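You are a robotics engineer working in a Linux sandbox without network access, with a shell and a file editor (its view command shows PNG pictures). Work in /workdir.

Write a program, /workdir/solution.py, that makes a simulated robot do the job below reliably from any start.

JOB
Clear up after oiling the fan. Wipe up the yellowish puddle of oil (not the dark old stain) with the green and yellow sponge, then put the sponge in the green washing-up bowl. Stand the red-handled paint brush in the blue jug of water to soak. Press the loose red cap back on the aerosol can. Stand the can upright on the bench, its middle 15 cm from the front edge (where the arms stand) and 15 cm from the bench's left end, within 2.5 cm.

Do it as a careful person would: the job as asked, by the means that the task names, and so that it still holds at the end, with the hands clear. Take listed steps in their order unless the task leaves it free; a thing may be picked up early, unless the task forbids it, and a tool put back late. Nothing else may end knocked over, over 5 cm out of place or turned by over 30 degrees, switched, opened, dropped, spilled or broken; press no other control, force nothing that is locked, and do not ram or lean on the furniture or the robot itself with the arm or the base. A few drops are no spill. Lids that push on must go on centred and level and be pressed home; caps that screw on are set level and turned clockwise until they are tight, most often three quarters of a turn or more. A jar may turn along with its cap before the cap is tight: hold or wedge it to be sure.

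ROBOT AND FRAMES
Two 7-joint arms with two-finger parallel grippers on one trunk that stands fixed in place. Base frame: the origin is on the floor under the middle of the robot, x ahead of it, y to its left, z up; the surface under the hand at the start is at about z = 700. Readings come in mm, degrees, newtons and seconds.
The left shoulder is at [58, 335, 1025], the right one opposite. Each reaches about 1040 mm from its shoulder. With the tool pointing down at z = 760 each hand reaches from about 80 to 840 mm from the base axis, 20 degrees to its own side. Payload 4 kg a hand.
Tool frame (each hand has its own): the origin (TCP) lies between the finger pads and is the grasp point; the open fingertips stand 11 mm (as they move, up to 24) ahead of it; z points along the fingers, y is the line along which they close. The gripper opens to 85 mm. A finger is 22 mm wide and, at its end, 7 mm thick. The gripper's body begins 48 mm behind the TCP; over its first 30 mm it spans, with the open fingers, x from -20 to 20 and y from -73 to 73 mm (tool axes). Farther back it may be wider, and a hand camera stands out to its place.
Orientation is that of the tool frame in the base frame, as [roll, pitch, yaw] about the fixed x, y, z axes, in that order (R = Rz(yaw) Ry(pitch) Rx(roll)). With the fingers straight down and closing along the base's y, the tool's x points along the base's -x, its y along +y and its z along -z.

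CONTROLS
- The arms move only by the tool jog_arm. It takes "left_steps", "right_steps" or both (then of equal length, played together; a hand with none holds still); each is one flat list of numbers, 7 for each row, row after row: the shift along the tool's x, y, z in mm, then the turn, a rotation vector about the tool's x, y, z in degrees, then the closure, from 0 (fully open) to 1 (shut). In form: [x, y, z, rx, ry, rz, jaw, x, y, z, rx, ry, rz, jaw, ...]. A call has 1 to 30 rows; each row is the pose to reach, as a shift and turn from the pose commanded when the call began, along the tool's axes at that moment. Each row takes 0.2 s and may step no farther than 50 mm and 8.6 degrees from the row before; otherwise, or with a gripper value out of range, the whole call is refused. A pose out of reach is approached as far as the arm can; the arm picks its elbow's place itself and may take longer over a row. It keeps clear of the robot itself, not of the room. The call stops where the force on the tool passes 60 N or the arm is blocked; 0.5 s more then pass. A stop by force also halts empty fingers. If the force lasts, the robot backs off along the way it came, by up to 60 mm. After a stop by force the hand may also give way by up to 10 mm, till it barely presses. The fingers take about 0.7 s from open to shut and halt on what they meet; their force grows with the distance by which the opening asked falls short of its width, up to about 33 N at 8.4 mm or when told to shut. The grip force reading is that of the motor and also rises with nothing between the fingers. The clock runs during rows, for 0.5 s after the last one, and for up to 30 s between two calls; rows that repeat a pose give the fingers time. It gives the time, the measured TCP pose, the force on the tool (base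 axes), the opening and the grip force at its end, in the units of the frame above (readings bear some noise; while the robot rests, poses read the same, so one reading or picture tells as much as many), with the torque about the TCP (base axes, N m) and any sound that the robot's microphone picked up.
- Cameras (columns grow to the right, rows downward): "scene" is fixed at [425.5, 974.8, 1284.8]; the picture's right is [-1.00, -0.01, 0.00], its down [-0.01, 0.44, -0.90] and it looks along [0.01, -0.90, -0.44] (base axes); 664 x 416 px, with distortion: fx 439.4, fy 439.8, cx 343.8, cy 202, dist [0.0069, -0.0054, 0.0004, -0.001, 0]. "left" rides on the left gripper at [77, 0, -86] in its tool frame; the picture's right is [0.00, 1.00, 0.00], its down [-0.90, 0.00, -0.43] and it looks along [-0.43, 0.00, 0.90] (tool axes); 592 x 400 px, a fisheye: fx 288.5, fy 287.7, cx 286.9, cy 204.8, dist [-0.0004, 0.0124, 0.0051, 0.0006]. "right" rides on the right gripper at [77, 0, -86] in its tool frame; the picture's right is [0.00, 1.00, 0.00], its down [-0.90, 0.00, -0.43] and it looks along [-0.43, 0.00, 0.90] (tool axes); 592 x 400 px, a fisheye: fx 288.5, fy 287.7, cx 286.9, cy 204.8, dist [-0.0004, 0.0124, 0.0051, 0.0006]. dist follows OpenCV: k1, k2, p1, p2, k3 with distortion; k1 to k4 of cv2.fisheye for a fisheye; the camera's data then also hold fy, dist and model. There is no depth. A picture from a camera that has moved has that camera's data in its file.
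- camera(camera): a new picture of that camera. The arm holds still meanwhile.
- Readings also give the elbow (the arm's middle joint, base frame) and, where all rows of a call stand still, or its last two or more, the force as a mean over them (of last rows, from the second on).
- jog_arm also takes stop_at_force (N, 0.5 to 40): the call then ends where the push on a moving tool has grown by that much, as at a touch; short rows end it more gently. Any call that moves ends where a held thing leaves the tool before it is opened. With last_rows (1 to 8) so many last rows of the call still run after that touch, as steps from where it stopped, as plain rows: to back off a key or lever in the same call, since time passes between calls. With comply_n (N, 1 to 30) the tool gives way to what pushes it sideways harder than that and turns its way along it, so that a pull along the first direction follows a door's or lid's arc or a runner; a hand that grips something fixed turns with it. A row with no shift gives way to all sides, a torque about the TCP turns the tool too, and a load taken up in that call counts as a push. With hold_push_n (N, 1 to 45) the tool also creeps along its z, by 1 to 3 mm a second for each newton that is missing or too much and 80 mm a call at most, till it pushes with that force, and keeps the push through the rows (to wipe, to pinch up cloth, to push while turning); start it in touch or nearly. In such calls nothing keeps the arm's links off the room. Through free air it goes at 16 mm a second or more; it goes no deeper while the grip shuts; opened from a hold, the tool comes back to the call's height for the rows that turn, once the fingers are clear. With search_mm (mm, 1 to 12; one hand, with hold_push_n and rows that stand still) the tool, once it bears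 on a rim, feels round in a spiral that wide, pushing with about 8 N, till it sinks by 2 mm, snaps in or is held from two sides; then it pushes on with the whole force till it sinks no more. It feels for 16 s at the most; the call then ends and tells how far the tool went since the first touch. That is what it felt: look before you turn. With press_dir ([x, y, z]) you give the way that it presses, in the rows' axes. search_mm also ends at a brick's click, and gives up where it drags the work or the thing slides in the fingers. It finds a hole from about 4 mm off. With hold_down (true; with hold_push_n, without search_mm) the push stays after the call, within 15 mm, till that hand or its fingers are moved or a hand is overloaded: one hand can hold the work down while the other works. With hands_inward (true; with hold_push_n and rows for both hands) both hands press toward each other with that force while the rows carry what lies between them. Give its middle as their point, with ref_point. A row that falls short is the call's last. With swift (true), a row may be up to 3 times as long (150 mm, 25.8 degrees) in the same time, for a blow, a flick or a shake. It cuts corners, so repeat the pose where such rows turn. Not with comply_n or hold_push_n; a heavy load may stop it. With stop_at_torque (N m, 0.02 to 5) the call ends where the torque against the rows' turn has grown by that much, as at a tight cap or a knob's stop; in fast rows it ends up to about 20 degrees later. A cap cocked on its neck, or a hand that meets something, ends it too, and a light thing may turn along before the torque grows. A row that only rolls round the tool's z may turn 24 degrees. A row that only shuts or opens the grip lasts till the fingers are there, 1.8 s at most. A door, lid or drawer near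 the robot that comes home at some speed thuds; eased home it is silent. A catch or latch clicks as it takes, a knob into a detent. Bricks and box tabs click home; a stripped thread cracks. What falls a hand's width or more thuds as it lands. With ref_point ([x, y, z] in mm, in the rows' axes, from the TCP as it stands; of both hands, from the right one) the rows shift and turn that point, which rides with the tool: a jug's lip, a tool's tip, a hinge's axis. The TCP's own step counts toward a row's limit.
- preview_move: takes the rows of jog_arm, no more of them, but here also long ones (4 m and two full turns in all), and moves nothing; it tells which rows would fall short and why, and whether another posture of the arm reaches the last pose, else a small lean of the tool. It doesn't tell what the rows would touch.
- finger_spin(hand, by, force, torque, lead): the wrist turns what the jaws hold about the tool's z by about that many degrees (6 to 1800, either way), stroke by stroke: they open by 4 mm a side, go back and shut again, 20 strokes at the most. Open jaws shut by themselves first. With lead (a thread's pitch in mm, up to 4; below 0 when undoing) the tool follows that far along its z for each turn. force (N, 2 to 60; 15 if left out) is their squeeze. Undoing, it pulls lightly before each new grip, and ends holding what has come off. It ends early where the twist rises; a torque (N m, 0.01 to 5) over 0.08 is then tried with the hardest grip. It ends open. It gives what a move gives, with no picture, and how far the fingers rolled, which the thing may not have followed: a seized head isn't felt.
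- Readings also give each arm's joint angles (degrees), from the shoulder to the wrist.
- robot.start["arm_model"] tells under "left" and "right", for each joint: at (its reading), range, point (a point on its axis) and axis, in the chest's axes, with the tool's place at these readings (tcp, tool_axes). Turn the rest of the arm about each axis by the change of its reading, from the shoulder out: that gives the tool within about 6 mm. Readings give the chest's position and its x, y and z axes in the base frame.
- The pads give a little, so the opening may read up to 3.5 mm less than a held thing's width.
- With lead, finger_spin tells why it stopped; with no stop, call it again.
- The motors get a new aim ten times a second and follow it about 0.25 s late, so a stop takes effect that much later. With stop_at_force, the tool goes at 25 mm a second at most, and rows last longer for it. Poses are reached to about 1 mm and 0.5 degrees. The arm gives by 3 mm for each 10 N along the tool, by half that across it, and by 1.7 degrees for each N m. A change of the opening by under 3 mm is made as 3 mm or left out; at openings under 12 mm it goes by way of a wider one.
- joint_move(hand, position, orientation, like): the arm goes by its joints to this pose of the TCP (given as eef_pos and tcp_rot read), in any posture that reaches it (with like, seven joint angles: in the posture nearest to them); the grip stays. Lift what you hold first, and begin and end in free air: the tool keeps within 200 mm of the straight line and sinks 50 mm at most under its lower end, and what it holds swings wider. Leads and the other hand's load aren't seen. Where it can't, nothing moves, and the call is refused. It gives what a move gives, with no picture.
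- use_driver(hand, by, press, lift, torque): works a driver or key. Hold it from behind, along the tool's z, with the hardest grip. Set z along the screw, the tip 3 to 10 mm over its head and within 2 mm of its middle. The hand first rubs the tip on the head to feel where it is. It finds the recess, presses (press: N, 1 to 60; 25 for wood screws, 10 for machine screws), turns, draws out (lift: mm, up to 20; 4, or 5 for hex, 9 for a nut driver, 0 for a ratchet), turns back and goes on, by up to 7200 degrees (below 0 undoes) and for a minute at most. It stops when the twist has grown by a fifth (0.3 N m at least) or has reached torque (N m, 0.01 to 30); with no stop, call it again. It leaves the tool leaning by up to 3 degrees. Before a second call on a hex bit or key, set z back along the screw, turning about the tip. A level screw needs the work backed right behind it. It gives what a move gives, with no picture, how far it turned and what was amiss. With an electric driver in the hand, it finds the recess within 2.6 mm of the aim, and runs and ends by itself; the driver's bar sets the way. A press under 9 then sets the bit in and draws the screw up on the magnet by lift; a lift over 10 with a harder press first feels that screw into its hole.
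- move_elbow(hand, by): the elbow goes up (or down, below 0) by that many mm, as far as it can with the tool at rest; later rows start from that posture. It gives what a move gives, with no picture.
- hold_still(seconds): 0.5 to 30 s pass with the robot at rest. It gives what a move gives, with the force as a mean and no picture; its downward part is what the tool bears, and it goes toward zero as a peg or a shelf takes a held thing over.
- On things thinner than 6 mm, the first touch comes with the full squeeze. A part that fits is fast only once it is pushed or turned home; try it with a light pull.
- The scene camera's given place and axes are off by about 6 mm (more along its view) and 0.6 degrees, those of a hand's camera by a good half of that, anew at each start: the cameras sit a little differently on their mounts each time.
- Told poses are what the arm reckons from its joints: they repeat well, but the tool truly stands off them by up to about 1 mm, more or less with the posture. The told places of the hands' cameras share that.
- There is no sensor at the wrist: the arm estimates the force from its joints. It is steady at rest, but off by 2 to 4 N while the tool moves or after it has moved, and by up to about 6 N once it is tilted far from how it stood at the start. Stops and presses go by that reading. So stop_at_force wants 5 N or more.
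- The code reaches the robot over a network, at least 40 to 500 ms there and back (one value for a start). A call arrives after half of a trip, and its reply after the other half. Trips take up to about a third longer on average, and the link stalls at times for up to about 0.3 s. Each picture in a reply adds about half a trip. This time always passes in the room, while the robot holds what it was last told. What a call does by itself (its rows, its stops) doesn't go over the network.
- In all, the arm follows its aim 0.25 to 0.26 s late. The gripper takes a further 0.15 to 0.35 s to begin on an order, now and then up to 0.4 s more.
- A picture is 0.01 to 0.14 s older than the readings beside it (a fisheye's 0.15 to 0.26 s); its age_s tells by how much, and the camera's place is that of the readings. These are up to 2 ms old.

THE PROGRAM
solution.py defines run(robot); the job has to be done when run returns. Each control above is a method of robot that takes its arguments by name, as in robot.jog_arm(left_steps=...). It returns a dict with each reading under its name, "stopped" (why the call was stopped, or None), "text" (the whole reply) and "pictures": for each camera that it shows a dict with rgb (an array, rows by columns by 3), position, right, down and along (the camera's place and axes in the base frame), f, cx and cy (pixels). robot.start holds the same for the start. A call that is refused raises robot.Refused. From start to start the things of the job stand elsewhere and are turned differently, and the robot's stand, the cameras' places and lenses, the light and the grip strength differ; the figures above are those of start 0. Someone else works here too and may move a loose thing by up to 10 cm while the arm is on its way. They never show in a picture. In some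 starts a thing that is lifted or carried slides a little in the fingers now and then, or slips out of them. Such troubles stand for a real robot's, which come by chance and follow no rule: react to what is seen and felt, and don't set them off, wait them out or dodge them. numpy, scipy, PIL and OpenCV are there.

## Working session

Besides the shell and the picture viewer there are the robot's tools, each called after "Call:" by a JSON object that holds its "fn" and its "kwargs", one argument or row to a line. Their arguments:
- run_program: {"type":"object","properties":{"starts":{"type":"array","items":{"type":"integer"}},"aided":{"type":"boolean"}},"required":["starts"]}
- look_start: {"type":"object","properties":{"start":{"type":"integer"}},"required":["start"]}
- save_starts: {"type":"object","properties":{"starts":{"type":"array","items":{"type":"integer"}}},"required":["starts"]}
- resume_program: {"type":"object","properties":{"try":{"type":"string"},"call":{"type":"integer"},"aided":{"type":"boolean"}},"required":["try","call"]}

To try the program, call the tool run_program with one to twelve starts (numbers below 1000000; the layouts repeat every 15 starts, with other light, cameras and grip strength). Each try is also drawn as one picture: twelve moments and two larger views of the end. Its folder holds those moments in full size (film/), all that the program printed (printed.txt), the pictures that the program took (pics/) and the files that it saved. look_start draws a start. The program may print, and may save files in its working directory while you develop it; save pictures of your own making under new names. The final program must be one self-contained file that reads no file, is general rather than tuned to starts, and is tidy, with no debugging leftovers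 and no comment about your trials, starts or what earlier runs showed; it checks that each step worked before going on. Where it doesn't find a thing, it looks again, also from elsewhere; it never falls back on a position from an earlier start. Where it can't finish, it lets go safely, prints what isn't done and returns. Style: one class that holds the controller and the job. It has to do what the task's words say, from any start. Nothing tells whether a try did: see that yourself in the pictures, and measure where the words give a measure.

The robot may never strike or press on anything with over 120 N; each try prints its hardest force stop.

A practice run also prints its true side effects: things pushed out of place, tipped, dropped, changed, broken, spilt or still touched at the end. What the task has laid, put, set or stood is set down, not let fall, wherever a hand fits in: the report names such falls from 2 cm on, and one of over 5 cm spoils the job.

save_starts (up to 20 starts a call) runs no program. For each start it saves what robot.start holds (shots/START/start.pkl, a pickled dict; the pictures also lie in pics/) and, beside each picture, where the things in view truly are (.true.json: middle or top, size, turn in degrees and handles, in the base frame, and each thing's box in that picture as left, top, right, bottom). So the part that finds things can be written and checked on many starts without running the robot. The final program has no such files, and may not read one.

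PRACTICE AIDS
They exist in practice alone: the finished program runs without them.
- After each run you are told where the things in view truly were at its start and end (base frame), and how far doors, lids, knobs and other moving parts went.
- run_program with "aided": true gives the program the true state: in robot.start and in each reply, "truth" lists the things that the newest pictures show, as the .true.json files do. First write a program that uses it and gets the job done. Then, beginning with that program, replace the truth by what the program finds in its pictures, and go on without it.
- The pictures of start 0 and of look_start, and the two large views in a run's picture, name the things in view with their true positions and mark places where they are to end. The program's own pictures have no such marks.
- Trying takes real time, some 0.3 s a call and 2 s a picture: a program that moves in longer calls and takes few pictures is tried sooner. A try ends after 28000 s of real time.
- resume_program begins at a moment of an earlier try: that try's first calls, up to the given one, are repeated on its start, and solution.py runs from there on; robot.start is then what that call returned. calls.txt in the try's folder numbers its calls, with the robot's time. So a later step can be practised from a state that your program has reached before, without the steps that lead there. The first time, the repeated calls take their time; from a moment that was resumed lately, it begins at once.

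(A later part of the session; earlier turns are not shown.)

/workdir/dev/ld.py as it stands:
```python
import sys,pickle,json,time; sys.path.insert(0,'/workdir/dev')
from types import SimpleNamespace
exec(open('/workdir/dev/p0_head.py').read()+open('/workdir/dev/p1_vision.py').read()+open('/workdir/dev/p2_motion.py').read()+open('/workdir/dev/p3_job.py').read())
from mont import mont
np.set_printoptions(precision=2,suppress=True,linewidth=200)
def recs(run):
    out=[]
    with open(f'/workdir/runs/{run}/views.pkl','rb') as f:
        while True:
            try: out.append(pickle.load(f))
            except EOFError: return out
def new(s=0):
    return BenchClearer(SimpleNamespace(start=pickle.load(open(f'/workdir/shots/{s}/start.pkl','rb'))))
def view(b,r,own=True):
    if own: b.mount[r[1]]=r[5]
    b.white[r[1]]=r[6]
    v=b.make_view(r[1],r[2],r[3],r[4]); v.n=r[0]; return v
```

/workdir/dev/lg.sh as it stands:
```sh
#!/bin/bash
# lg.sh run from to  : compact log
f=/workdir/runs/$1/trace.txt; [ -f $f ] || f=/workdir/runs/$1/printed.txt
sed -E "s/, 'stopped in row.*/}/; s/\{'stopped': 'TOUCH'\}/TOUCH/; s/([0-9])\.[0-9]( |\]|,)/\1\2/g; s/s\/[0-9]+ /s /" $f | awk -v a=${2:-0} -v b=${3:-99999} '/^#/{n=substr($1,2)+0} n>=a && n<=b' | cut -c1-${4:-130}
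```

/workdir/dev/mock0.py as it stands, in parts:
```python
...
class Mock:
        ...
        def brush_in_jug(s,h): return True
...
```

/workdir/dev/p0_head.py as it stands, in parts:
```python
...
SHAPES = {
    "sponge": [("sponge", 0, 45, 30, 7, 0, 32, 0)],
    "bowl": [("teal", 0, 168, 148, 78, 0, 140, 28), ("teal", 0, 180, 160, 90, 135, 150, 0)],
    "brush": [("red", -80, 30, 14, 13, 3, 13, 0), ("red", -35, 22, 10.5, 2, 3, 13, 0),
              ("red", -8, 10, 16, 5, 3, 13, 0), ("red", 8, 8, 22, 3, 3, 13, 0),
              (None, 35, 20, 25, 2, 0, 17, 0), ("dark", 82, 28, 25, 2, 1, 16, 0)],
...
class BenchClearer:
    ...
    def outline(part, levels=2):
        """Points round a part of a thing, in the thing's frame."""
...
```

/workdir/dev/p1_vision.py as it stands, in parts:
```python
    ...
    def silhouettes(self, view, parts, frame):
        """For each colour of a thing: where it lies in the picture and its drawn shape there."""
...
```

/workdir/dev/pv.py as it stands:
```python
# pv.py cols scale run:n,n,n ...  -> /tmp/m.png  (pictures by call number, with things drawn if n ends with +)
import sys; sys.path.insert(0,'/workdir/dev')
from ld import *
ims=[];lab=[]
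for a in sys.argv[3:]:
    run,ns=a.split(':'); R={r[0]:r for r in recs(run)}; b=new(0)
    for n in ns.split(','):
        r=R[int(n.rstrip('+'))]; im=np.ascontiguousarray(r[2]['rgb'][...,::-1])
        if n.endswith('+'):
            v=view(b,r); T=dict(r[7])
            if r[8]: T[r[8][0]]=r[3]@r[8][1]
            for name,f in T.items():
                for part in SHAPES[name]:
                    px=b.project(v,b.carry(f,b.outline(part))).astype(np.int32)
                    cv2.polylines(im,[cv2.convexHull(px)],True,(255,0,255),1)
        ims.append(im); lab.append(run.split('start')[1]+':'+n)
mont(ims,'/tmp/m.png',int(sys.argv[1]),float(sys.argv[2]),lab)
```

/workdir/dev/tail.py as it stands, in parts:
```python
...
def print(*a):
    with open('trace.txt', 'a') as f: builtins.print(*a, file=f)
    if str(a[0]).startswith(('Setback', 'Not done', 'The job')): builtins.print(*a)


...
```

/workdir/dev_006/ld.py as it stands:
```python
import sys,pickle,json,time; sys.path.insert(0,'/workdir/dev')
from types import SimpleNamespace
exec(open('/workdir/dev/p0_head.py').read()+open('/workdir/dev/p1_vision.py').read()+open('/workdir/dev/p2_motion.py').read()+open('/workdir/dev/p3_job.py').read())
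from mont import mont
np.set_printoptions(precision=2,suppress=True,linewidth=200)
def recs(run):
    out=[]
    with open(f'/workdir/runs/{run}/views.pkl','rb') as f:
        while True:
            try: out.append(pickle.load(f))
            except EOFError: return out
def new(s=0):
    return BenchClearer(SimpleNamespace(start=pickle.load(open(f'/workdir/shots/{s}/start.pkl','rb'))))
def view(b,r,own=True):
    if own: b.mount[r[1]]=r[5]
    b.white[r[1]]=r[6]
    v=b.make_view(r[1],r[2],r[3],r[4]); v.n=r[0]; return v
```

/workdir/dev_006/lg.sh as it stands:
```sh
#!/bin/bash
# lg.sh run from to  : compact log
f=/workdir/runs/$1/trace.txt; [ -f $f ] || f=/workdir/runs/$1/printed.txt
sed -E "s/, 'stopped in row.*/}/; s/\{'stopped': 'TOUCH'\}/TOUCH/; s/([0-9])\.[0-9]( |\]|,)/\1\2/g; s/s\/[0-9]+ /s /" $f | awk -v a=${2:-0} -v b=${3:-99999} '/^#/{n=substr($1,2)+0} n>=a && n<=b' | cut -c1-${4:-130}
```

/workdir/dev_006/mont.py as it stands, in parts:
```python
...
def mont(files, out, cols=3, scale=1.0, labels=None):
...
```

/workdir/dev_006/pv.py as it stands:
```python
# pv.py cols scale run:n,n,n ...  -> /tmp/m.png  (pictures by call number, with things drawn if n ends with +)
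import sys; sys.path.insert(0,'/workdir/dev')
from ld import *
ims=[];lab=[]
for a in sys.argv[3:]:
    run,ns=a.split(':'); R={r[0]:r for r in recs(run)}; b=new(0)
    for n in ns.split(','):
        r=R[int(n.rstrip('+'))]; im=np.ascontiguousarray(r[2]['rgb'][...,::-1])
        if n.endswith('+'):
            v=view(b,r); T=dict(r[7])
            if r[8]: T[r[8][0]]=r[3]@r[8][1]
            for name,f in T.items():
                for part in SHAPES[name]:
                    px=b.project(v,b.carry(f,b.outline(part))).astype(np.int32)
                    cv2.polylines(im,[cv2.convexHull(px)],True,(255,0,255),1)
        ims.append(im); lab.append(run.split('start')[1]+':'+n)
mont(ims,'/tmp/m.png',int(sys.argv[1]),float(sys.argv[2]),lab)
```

```bash
cd /workdir && for s in 38 35 33 37 44 36 32 40 42 43; do echo "== $s $(grep 'spot(can' runs/007_start$s/trace.txt | head -1 | cut -c22-)"; sed -E "s/, 'stopped in (row [0-9]+)[^}]*\}/}/; s/s\/[0-9]+ /s /; s/\{'stopped': 'TOUCH'\}/T/" runs/007_start$s/trace.txt | awk '/> place_cap/{p=1} p&&/\[20\]/{exit} p' | grep -E "nozzle|SLID|\[7\]|\[6\]|= inspect.*capped" | cut -c1-110; done; python3 dev/pv.py 4 0.55 007_start39:653+,656+,663+,676+ 007_start39:680,682,685,691
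```

```text
== 38  (354,-48,700 0d) q0.47
  = nozzle_from_above(v236,(354,-48,700 0d)) (353,-48,700 0d) q0.55
#240 411s l [353.0 -47.7 875.4 90.0 -0.8 -0.1] F[0.2 0.6 0.2] o64.8 g20.7 [7] 
#241 414s l [353.1 -48.2 863.5 90.0 -0.2 0.1] F[1.1 -0.5 0.3] o64.8 g20.8 [6] T
  = inspect(left,capped can) (354,-49,700 0d) q0.45
#249 428s l [353.2 -48.7 901.3 89.9 -0.0 -0.1] F[1.6 0.4 0.8] o0.0 g32.2 [6] T
== 35  (452,-170,700 0d) q0.42
  = nozzle_from_above(v182,(452,-170,700 0d)) (451,-171,700 0d) q0.62
#186 275s l [451.1 -171.6 874.7 -30.4 0.4 0.1] F[2.5 2.0 1.3] o64.8 g15.7 [7] 
#187 278s l [450.4 -172.0 863.4 -30.4 -0.0 -0.2] F[1.7 4.6 1.4] o64.8 g14.9 [6] T
  = inspect(left,capped can) (451,-172,700 0d) 
#195 290s l [451.3 -171.5 900.7 -30.3 -0.1 -0.1] F[0.9 2.7 4.1] o0.0 g19.2 [6] T
== 33  (432,-38,700 0d) q0.43
  = nozzle_from_above(v367,(432,-38,700 0d)) (430,-38,700 0d) q0.44
#371 442s l [430.0 -37.4 875.4 -89.8 0.1 0.1] F[-0.9 -1.6 0.7] o64.9 g18.5 [7] 
#372 445s l [430.4 -38.7 863.5 -89.9 -0.1 -0.3] F[-1.0 0.0 1.1] o64.9 g18.7 [6] T
  = inspect(left,capped can) (429,-40,700 0d) 
#380 458s l [429.5 -39.8 901.4 -89.8 -0.3 -0.1] F[-1.9 -1.4 1.1] o0.0 g20.4 [6] T
== 37  (432,162,700 0d) q0.44
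  = nozzle_from_above(v249,(432,162,700 0d)) (431,161,700 0d) q0.58
#253 337s l [429.9 161.6 875.8 -0.5 -0.0 -0.1] F[-0.6 -0.1 0.7] o65.5 g21.8 [7] 
#254 340s l [430.2 161.7 863.4 -0.5 -0.0 -0.1] F[-1.4 -0.5 1.8] o65.5 g21.9 [6] T
  = inspect(left,capped can) (431,162,700 0d) 
#262 354s l [430.4 161.6 900.1 0.1 -0.0 0.0] F[-1.3 0.5 2.3] o0.0 g34.3 [6] T
== 44  (456,-90,700 0d) q0.46
  = nozzle_from_above(v270,(456,-90,700 0d)) (455,-90,700 0d) q0.45
#274 463s l [455.0 -89.2 874.1 -90.3 -0.4 -0.3] F[0.6 -0.1 0.0] o66.0 g26.7 [7] 
#275 467s l [455.8 -90.0 860.5 -89.7 -0.2 -0.7] F[-0.1 1.0 0.2] o66.0 g26.6 [6] T
  = inspect(left,capped can) (453,-91,700 0d) 
#283 480s l [453.6 -91.0 900.6 -89.7 -0.1 -0.2] F[0.7 -0.4 -0.2] o0.0 g27.9 [6] T
== 36  (300,-94,700 0d) q0.46
  = nozzle_from_above(v337,(300,-94,700 0d)) (300,-94,700 0d) q0.55
#341 485s l [300.5 -93.2 874.8 89.6 -0.2 -0.2] F[0.4 -0.3 -0.3] o65.1 g22.3 [7] 
#342 488s l [301.1 -93.7 862.8 90.1 -0.0 0.1] F[0.5 0.4 0.2] o65.1 g22.7 [6] T
  = inspect(left,capped can) (301,-92,700 0d) 
#350 502s l [301.3 -91.8 900.7 89.6 -0.2 0.0] F[0.7 0.1 0.6] o0.0 g28.8 [6] T
== 32  (410,-80,700 0d) q0.45
  = nozzle_from_above(v216,(410,-80,700 0d)) (409,-80,700 0d) q0.46
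#220 307s l [409.4 -79.1 876.2 -59.6 -0.1 -0.6] F[1.1 -0.7 -1.5] o66.0 g13.8 [7] 
#221 310s l [410.1 -80.0 863.7 -59.6 0.2 -0.6] F[0.7 0.4 0.1] o66.0 g12.9 [6] T
  = inspect(left,capped can) (411,-81,700 0d) 
#229 321s l [410.9 -81.4 901.1 -59.5 0.1 0.1] F[1.2 -1.3 -0.6] o0.0 g12.4 [6] T
== 40  (434,-110,700 0d) q0.48
  = nozzle_from_above(v193,(434,-110,700 0d)) (434,-108,700 0d) q0.47
#197 309s l [435.8 -108.5 875.2 90.3 0.5 0.4] F[-1.2 -0.5 0.8] o65.6 g15.6 [7] 
#198 312s l [435.0 -107.9 862.8 90.3 0.4 0.4] F[-0.8 0.1 0.6] o65.6 g16.1 [6] T
  = inspect(left,capped can) (435,-106,700 0d) 
#206 325s l [435.5 -106.5 900.6 90.0 0.1 0.3] F[-1.7 -0.9 0.6] o0.0 g16.0 [6] T
== 42  (350,-112,700 0d) q0.47
  = nozzle_from_above(v373,(350,-112,700 0d)) (350,-112,700 0d) q0.53
#377 445s l [349.9 -112.9 875.3 90.5 0.4 0.2] F[-1.4 -0.3 0.5] o65.5 g17.4 [7] 
#378 448s l [349.9 -112.9 863.4 90.0 -0.1 0.1] F[-1.9 0.6 0.3] o65.5 g17.1 [6] T
  = inspect(left,capped can) (352,-114,700 0d) 
#386 459s l [351.8 -114.2 900.7 90.0 0.0 -0.0] F[0.1 0.7 2.2] o0.0 g16.4 [6] T
== 43  (350,-172,700 0d) q0.49
  = nozzle_from_above(v132,(350,-172,700 0d)) (353,-167,700 0d) q0.60
#136 213s l [353.5 -167.0 874.5 89.6 0.1 0.3] F[0.0 -0.5 -0.6] o65.9 g25.2 [7] 
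#137 216s l [352.9 -167.6 862.4 89.9 -0.1 0.0] F[-1.3 -1.2 0.2] o65.9 g24.4 [6] T
  = inspect(left,capped can) (354,-166,700 0d) 
#145 228s l [354.4 -166.4 900.3 89.8 -0.1 0.0] F[-1.0 -0.8 0.2] o0.0 g26.8 [6] T
```

View /tmp/m.png

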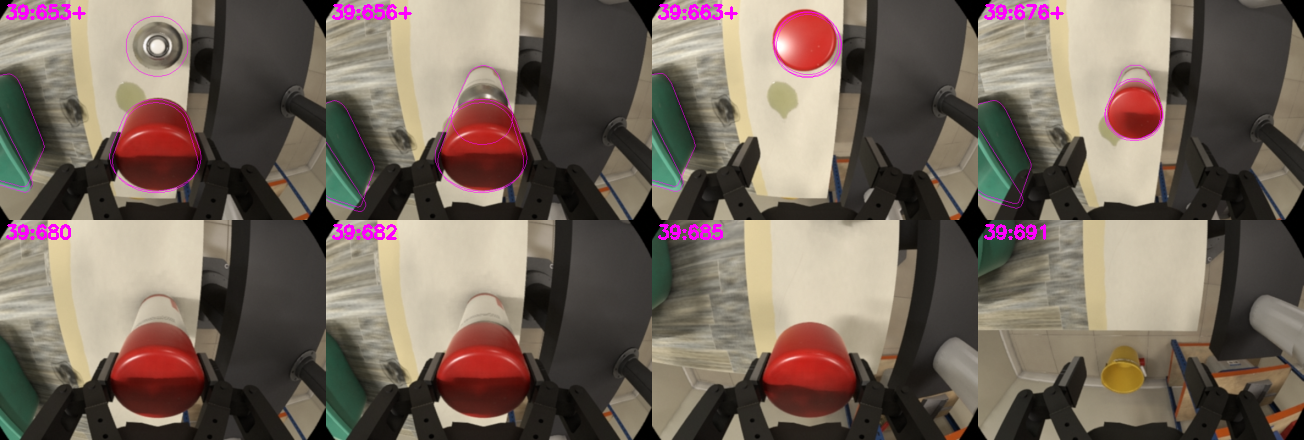

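```bash
cd /workdir && python3 - <<'E'
import sys; sys.path.insert(0,'/workdir/dev')
from ld import *
R=recs('007_start39'); print([r[0] for r in R][:16])
ims=[np.ascontiguousarray(r[2]['rgb'][...,::-1]) for r in R if r[0] in (12,29,31,37,39)]
r=[r for r in R if r[0]>600 and r[3][0,3]>600]; ims.append(np.ascontiguousarray(r[0][2]['rgb'][...,::-1]))
mont(ims,'/tmp/m.png',3,0.75,['12','29','31','37','39',str(r[0][0])])
E
```

```text
[1, 4, 8, 12, 15, 18, 21, 24, 29, 31, 37, 39, 293, 296, 297, 300]
```

View /tmp/m.png

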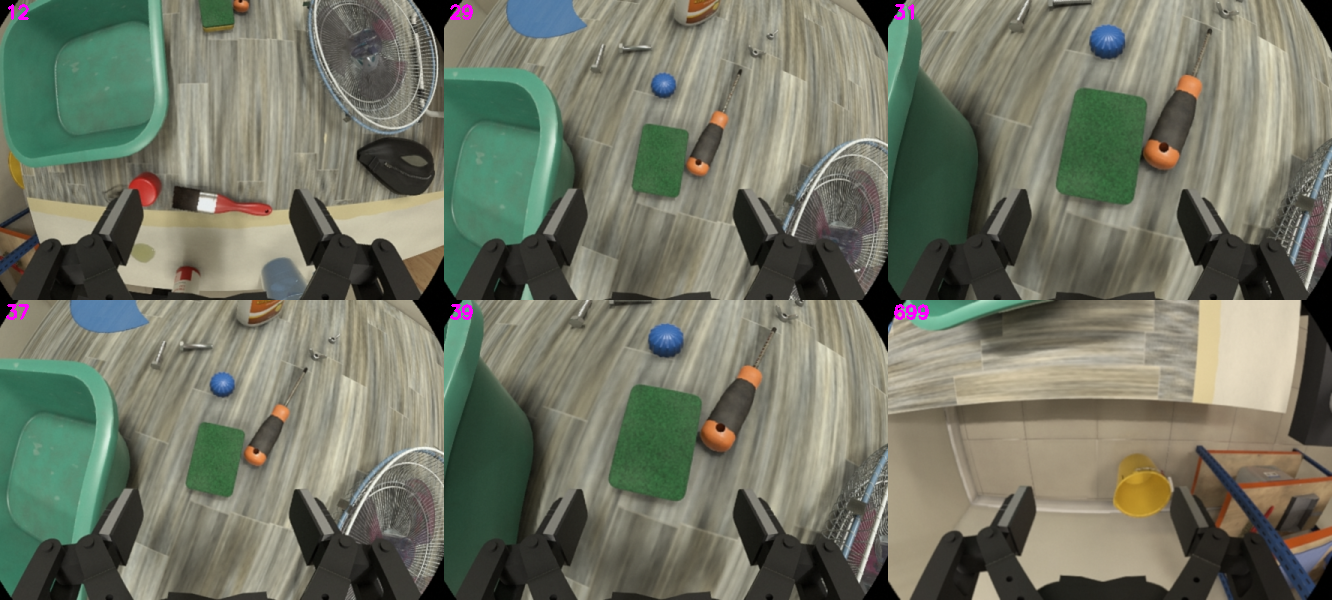

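```bash
cd /workdir && cat > dev/clut.py <<'E'
import sys,re; sys.path.insert(0,'/workdir/dev')
from ld import *
ims=[];lab=[]
for s,k in ((39,0),(38,0),(33,0),(36,0),(37,0),(44,0),(40,0),(42,0),(35,-3),(44,-3),(42,-2),(33,-2)):
    run=f'007_start{s}'; T=open(f'/workdir/runs/{run}/trace.txt').read()
    ns=[int(m) for m in re.findall(r'> pick\([^\n]*\n(?:(?:#\d+ \d|   preview)[^\n]*\n)+#(\d+) look',T)]
    R={r[0]:r for r in recs(run)}; r=R[ns[k]]; b=new(0); v=view(b,r); b.things=r[7]
    hue,sat,val=cv2.split(cv2.cvtColor(v.rgb,cv2.COLOR_RGB2HSV))
    odd=((sat>0.36)&(val>0.15)|(val<0.27)).astype(np.uint8)*(v.free>0)
    for name,f in b.things.items():
        for _,box,shape in b.silhouettes(v,{None:[b.outline(p) for p in SHAPES[name]]},f):
            odd[box]*=cv2.dilate(shape,np.ones((9,9)))==0
    odd=cv2.morphologyEx(odd.astype(np.uint8),cv2.MORPH_OPEN,np.ones((3,3)))
    im=np.ascontiguousarray(r[2]['rgb'][...,::-1]); im[odd>0]=(255,0,255); ims.append(im[:330]); lab.append(f'{s}:{ns[k]}')
mont(ims,'/tmp/m.png',4,0.56,lab)
E
python3 dev/clut.py
```

```text
(no output)
```

View /tmp/m.png

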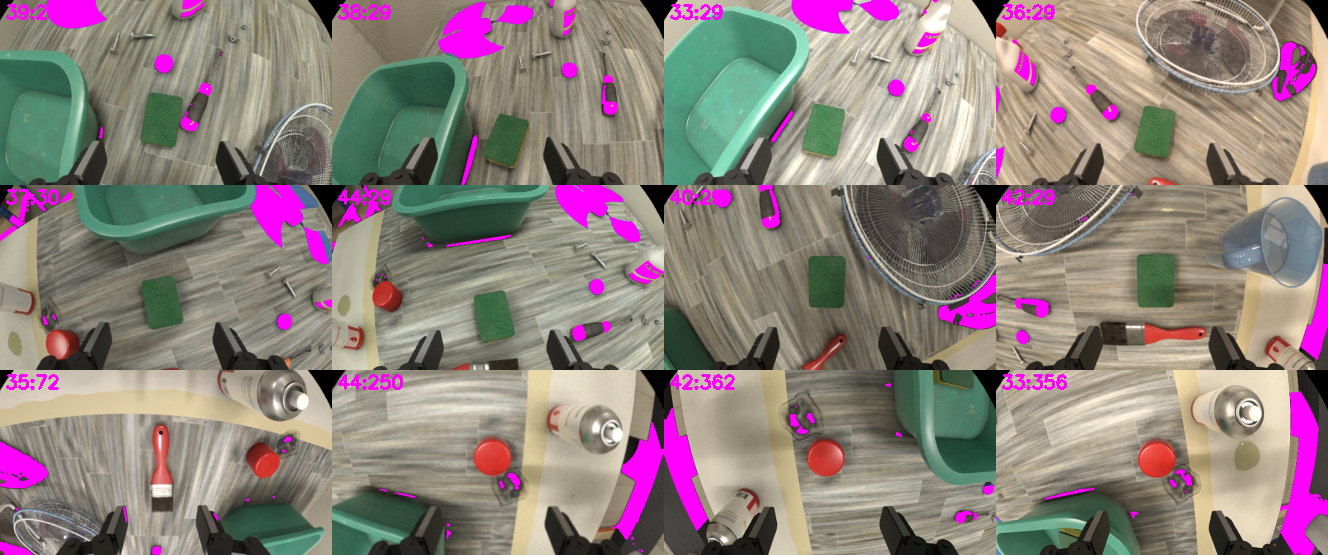

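```bash
cd /workdir && for s in 38 33; do echo == $s; dev/lg.sh 007_start$s 0 999 140 | grep -B9 -A2 "brush slipped" | grep -v "look" | head -30; done; echo == 43;  dev/lg.sh 007_start43 0 999 140 | grep -B6 "^Setback"
```

```text
== 38
#100 204s r [571 -238 810 -91 0 15] F[0 -0 1] o60 g0  
  = relocate(brush,v101) (575,-135,700 88d) q0.72
#102 206s r [572 -227 777 -92 0 14] F[-0 -0 1] o60 g0  
#103 209s r [572 -213 728 -91 0 14] F[-1 -0 1] o60 g0 [10] 
#104 211s r [572 -213 728 -91 0 14] F[-1 -0 1] o30 g41  
> lift(right,[572, -213, 728, -91, 0, 15],[571, -235, 810, -91, 0, 15])
#105 212s r [572 -213 739 -91 0 14] F[-0 -0 0] o24 g1  
#106 213s r [571 -226 788 -91 0 14] F[-0 0 1] o0 g33  {'stopped': 'stopped in row 3 (right hand): the held thing left the tool; the commande
Setback: the brush slipped out of the right hand
> withdraw()
#107 217s r [571 -227 950 -92 0 14] F[0 -0 0] o60 g0  
--
#135 254s r [574 -214 729 -91 0 14] F[-0 0 2] o30 g41  
> lift(right,[573, -215, 728, -91, 0, 15],[572, -237, 810, -91, 0, 15])
#136 255s r [573 -215 738 -91 0 14] F[-0 0 -0] o30 g41  
#137 257s r [572 -237 820 -91 0 15] F[-1 0 0] o30 g42  
  = pick(right,brush,FINE) True 
> inspect(right,jug)
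#140 260s r [571 -237 941 -91 0 15] F[0 0 -0] o30 g41  
#141 262s r [525 -208 960 -79 0 9] F[0 -0 2] o0 g33  {'stopped': 'stopped in row 4 (right hand): the held thing left the tool; the commanded
Setback: the brush slipped out of the right hand
> withdraw()
#142 264s r [525 -208 960 -79 0 9] F[0 -0 2] o60 g0  
== 33
  = pick(right,brush,ROUGH) True 
> put_aside(right,right)
   preview: right hand would fall short: row 4, 5 (row 4: joint 1, 7 at its end (1 is at the shoulder); short by 22 mm and 0 degrees; anothe
   preview: right hand would fall short: row 4, 5, 6 (row 4: joint 1, 7 at its end (1 is at the shoulder); short by 22 mm and 4 degrees; ano
   preview: right hand would fall short: row 3, 4, 5, 6 (row 3: joint 1 at its end (1 is at the shoulder); short by 77 mm and 13 degrees; an
   preview: right hand would fall short: row 4, 5, 6 (row 4: joint 1 at its end (1 is at the shoulder); short by 123 mm and 20 degrees; anot
   preview: right hand would fall short: row 2, 3, 4, 5, 6 (row 2: joint 1 at its end (1 is at the shoulder); short by 13 mm and 2 degrees; 
   preview: right hand would fall short: row 5, 6 (row 5: joint 1, 7 at its end (1 is at the shoulder); short by 121 mm and 0 degrees; anoth
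#120 198s r [702 -131 933 -22 13 -5] F[-0 -1 0] o0 g20  {'stopped': 'stopped in row 5 (right hand): the held thing left the tool; the comman
Setback: the brush slipped out of the right hand
> withdraw()
#121 200s r [702 -132 950 -22 14 -5] F[0 -0 -0] o60 g0  
== 43
#113 182s l [540 -71 816 95 0 0] F[-0 -1 -0] o85 g0  
#114 look left 
  = relocate(cap,v114) (542,-70,700 6d) q0.97
#115 184s l [541 -69 783 95 -0 -0] F[-0 -0 0] o85 g0  
#116 186s l [542 -69 730 95 0 0] F[-1 -0 -0] o85 g0 [10] 
#117 188s l [541 -69 730 95 0 0] F[-1 -1 0] o63 g3  {'stopped': 'stopped in row 4 (left hand): the held thing left the tool; the commanded p
Setback: the left hand was stopped: stopped in row 4 (left hand): the held thing left the tool; the commanded pose is now the measured one
```

```bash
cd /workdir && dev/lg.sh 007_start33 100 345 120 | grep -v "look\|spot.*None" | awk '/preview/{ if(p) next; p=1; print; next} {p=0; print}' | sed -E 's/ F\[[^]]*\]//; s/right hand would fall short: //' | head -64; echo; dev/lg.sh 007_start36 125 215 120 | grep -v "look\|spot.*None" | awk '/preview/{ if(p) next; p=1; print; next} {p=0; print}' | sed -E 's/ F\[[^]]*\]//; s/right hand would fall short: //' | head -50
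```

```text
#101 180s l [400 430 1100 -89 -0 -0] o85 g0  
   preview: row 2 (row 2: joint 1 at its end (1 is at the shoulder); short by 3 mm and 0 de
> pick(right,brush,ROUGH)
#104 185s r [706 -132 908 -22 13 -6] o60 g0  
#106 187s r [706 -132 810 -23 13 -5] o60 g0  
  = relocate(brush,v107) (689,-126,700 157d) q0.70
#108 188s r [710 -134 777 -23 13 -5] o60 g0  
#109 191s r [723 -140 729 -23 13 -5] o60 g0 [10] 
#110 193s r [722 -140 729 -22 13 -5] o24 g30  
> lift(right,[722, -140, 728, -22, 13, -5],[702, -131, 810, -22, 13, -5])
#111 194s r [723 -139 738 -22 13 -5] o24 g31  
#112 196s r [703 -131 821 -22 13 -5] o24 g31  
  = pick(right,brush,ROUGH) True 
> put_aside(right,right)
   preview: row 4, 5 (row 4: joint 1, 7 at its end (1 is at the shoulder); short by 22 mm a
#120 198s r [702 -131 933 -22 13 -5] o0 g20  {'stopped': 'stopped in row 5 (right hand): the held thing left 
Setback: the brush slipped out of the right hand
> withdraw()
#121 200s r [702 -132 950 -22 14 -5] o60 g0  
> soak_brush()
> inspect(right,jug)
#124 204s r [373 -333 995 -30 -0 0] o60 g0  
  = relocate(jug,v125) (353,-516,700 76d) q0.73
  = relocate(can,v125) (428,-36,700 0d) q0.42
  = inspect(right,jug) (353,-516,700 76d) q0.42
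#128 207s r [166 -535 995 -60 0 -0] o60 g0  
#132 211s r [275 -348 993 0 -0 0] o60 g0  
  = brush_in_jug(right) False q[[0,0],[-105, 534, 305, 97]]
> pick(right,brush,FINE)
#136 214s r [199 -67 994 -0 0 0] o60 g0  
#140 217s r [348 -67 993 -29 -0 -0] o60 g0  
#144 220s r [341 -340 994 0 0 0] o60 g0  
#148 223s r [494 -340 993 29 -0 -0] o60 g0  
#152 228s r [499 -133 995 -60 0 -0] o60 g0  
   preview: row 1 (row 1: joint 1 at its end (1 is at the shoulder); short by 65 mm and 12 
#157 230s r [574 -264 993 -30 -0 0] o60 g0  
  = spot(brush,[v153,v158]) (636,-153,700 156d) q0.89
#160 233s r [704 -182 910 -24 0 -0] o60 g0  
#162 235s r [703 -183 810 -24 -0 0] o60 g0  
  = relocate(brush,v163) (635,-153,700 156d) q0.66
#164 236s r [703 -184 777 -24 0 0] o60 g0  
#165 239s r [703 -183 727 -24 0 0] o60 g0 [10] 
#166 241s r [703 -183 727 -24 0 0] o30 g30  
> lift(right,[703, -184, 726, -24, -0, -0],[703, -184, 811, -24, -0, -0])
#167 242s r [703 -183 736 -24 0 0] o30 g30  
#168 243s r [704 -183 822 -23 -0 -0] o30 g30  
  = pick(right,brush,FINE) True 
> inspect(right,jug)
#171 245s r [703 -183 910 -24 -0 -0] o30 g30  
#172 249s r [370 -332 993 -30 -0 -0] o30 g30  
  = relocate(jug,v173) (352,-517,700 76d) q0.73
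  = relocate(can,v173) (428,-36,700 0d) q0.39
  = inspect(right,jug) (352,-517,700 76d) q0.39
   preview: row 6 (row 6: joint 1, 7 at its end (1 is at the shoulder); short by 12 mm and 
#176 250s r [371 -332 1030 -30 -0 -0] o30 g31  
#177 256s r [352 -547 1066 -89 0 -71] o30 g30  
   preview: row 2 (row 2: joint 1, 7 at its end (1 is at the shoulder); short by 33 mm and 
#182 260s r [337 -542 1061 -120 -37 -65] o30 g30  
#184 261s r [336 -542 1037 -120 -37 -64] o30 g31  
#185 267s r [338 -542 913 -119 -37 -65] o30 g30 [7] 
#186 270s r [336 -542 888 -119 -37 -64] o30 g30 [7] TOUCH
#187 272s r [336 -542 888 -119 -37 -64] o60 g0  
#188 274s r [368 -487 905 -119 -37 -64] o60 g0  
#189 275s r [367 -488 1000 -119 -37 -64] o60 g0  

#125 224s r [743 -173 727 14 7 2] o30 g39  
> lift(right,[743, -173, 727, 14, 7, 2],[731, -176, 812, 14, 7, 2])
#126 226s r [742 -173 737 14 7 1] o30 g39  
#127 227s r [732 -177 821 14 7 2] o30 g39  
  = pick(right,brush,FINE) True 
> inspect(right,jug)
#130 230s r [732 -177 910 14 7 2] o30 g38  
#131 234s r [383 -207 993 -29 -0 -0] o30 g38  
  = relocate(jug,v132) (363,-393,700 122d) q0.70
  = inspect(right,jug) (363,-393,700 122d) 
#134 242s r [355 -422 1065 -104 -20 -76] o30 g39  
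#136 243s r [355 -422 1039 -105 -20 -77] o30 g39  
#137 249s r [356 -422 915 -104 -20 -77] o30 g38 [7] 
#138 253s r [355 -421 887 -105 -20 -77] o30 g39 [7] 
#139 255s r [355 -421 887 -105 -20 -77] o59 g0  
#140 256s r [371 -360 899 -105 -20 -77] o59 g0  
#141 258s r [371 -360 999 -105 -20 -76] o59 g0  
> inspect(right,jug)
#144 264s r [534 -317 993 -90 -0 0] o59 g0  
  = spot(jug,[v145]) (335,-373,700 175d) q0.46
  = relocate(jug,v145) (335,-373,700 175d) q0.46
#148 268s r [444 -221 993 -60 0 -0] o59 g0  
  = relocate(jug,v149) None q0.45
  = relocate(jug,v149) None q0.45
#152 272s r [564 -90 977 -59 7 -13] o59 g0  
#156 276s r [517 59 994 -29 0 0] o59 g0  
  = spot(jug,[v153,v157]) (334,-441,700 -83d) q0.51
#160 282s r [350 -253 993 -30 -0 0] o59 g0  
  = relocate(jug,v161) None q0.45
  = relocate(jug,v161) None q0.45
#164 286s r [390 -79 976 -29 13 -7] o59 g0  
#168 290s r [424 26 994 -30 -0 -0] o59 g0  
#172 294s r [460 113 977 -30 13 -7] o59 g0  
#176 298s r [367 108 977 0 14 0] o59 g0  
#180 304s r [499 13 993 60 0 -0] o59 g0  
#184 308s r [607 -20 976 60 7 13] o59 g0  
#188 312s r [532 -154 995 30 -0 0] o59 g0  
#192 316s r [609 -239 975 30 12 7] o59 g0  
#196 321s r [659 -437 993 90 0 0] o59 g0  
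#200 324s r [549 -436 995 90 0 -0] o59 g0  
#204 329s r [400 -428 1100 90 -0 -0] o59 g0  
#206 331s l [493 341 994 -30 0 0] o85 g0  
#210 335s l [343 339 993 0 0 -0] o85 g0  
#214 339s l [572 264 993 30 -0 0] o85 g0  
```

```bash
cd /workdir && python3 - <<'E'
s=open('dev/clut.py').read()
s=s.replace("odd=((sat>0.36)&(val>0.15)|(val<0.27)).astype(np.uint8)*(v.free>0)","""soft=cv2.GaussianBlur(v.grey,(0,0),2.5); busy=cv2.GaussianBlur(np.abs(v.grey-soft)/(soft+0.1),(0,0),3)
    odd=((sat>0.36)&(val>0.15)|(val<0.2)|(busy>0.075)).astype(np.uint8)*(v.free>0)""").replace("np.ones((9,9))","np.ones((13,13))")
open('dev/clut.py','w').write(s)
E
python3 dev/clut.py; cat > dev/bij.py <<'E'
import sys,re; sys.path.insert(0,'/workdir/dev')
from ld import *
for s,jn,ns in ((35,84,(98,118)),(35,84,(98,110)),(37,118,(133,153)),(37,118,(145,153)),(42,139,(153,233)),(36,132,(145,149)),(36,132,(149,161)),(33,125,(129,133)),(35,84,(84,))):
    run=f'007_start{s}'; R={r[0]:r for r in recs(run)}; b=new(0); V=[view(b,R[n]) for n in ns]; b.things=dict(R[jn][7])
    b.inspect=lambda h,n:b.things[n]; it=iter(V+[None]); b.view_aside=lambda h,p:next(it)
    print(s,ns,b.brush_in_jug('right'),np.round(b.last_score[0],2),b.last_score[1])
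E
python3 dev/bij.py
```

```text
35 (98, 118) True [0.55 0.62] [ 39.91   7.27 256.07  57.15]
35 (98, 110) False [0.56 0.16] [ 48.46   8.64 262.12  53.3 ]
37 (133, 153) True [0.55 0.64] [ 36.61  -1.52 252.41  60.07]
37 (145, 153) True [0.65 0.64] [ 37.38  -1.88 252.54  59.81]
42 (153, 233) True [0.49 0.65] [ 41.97   1.34 110.96  58.55]
36 (145, 149) True [0.47 0.59] [33.06 -0.94 79.69 60.26]
36 (149, 161) True [0.59 0.73] [31.53 -3.16 78.36 61.57]
33 (129, 133) False [0 0] [ 48.88 -20.21 -31.25  69.24]
35 (84,) False [0.04] [250.75 -12.44 180.21  41.48]
```

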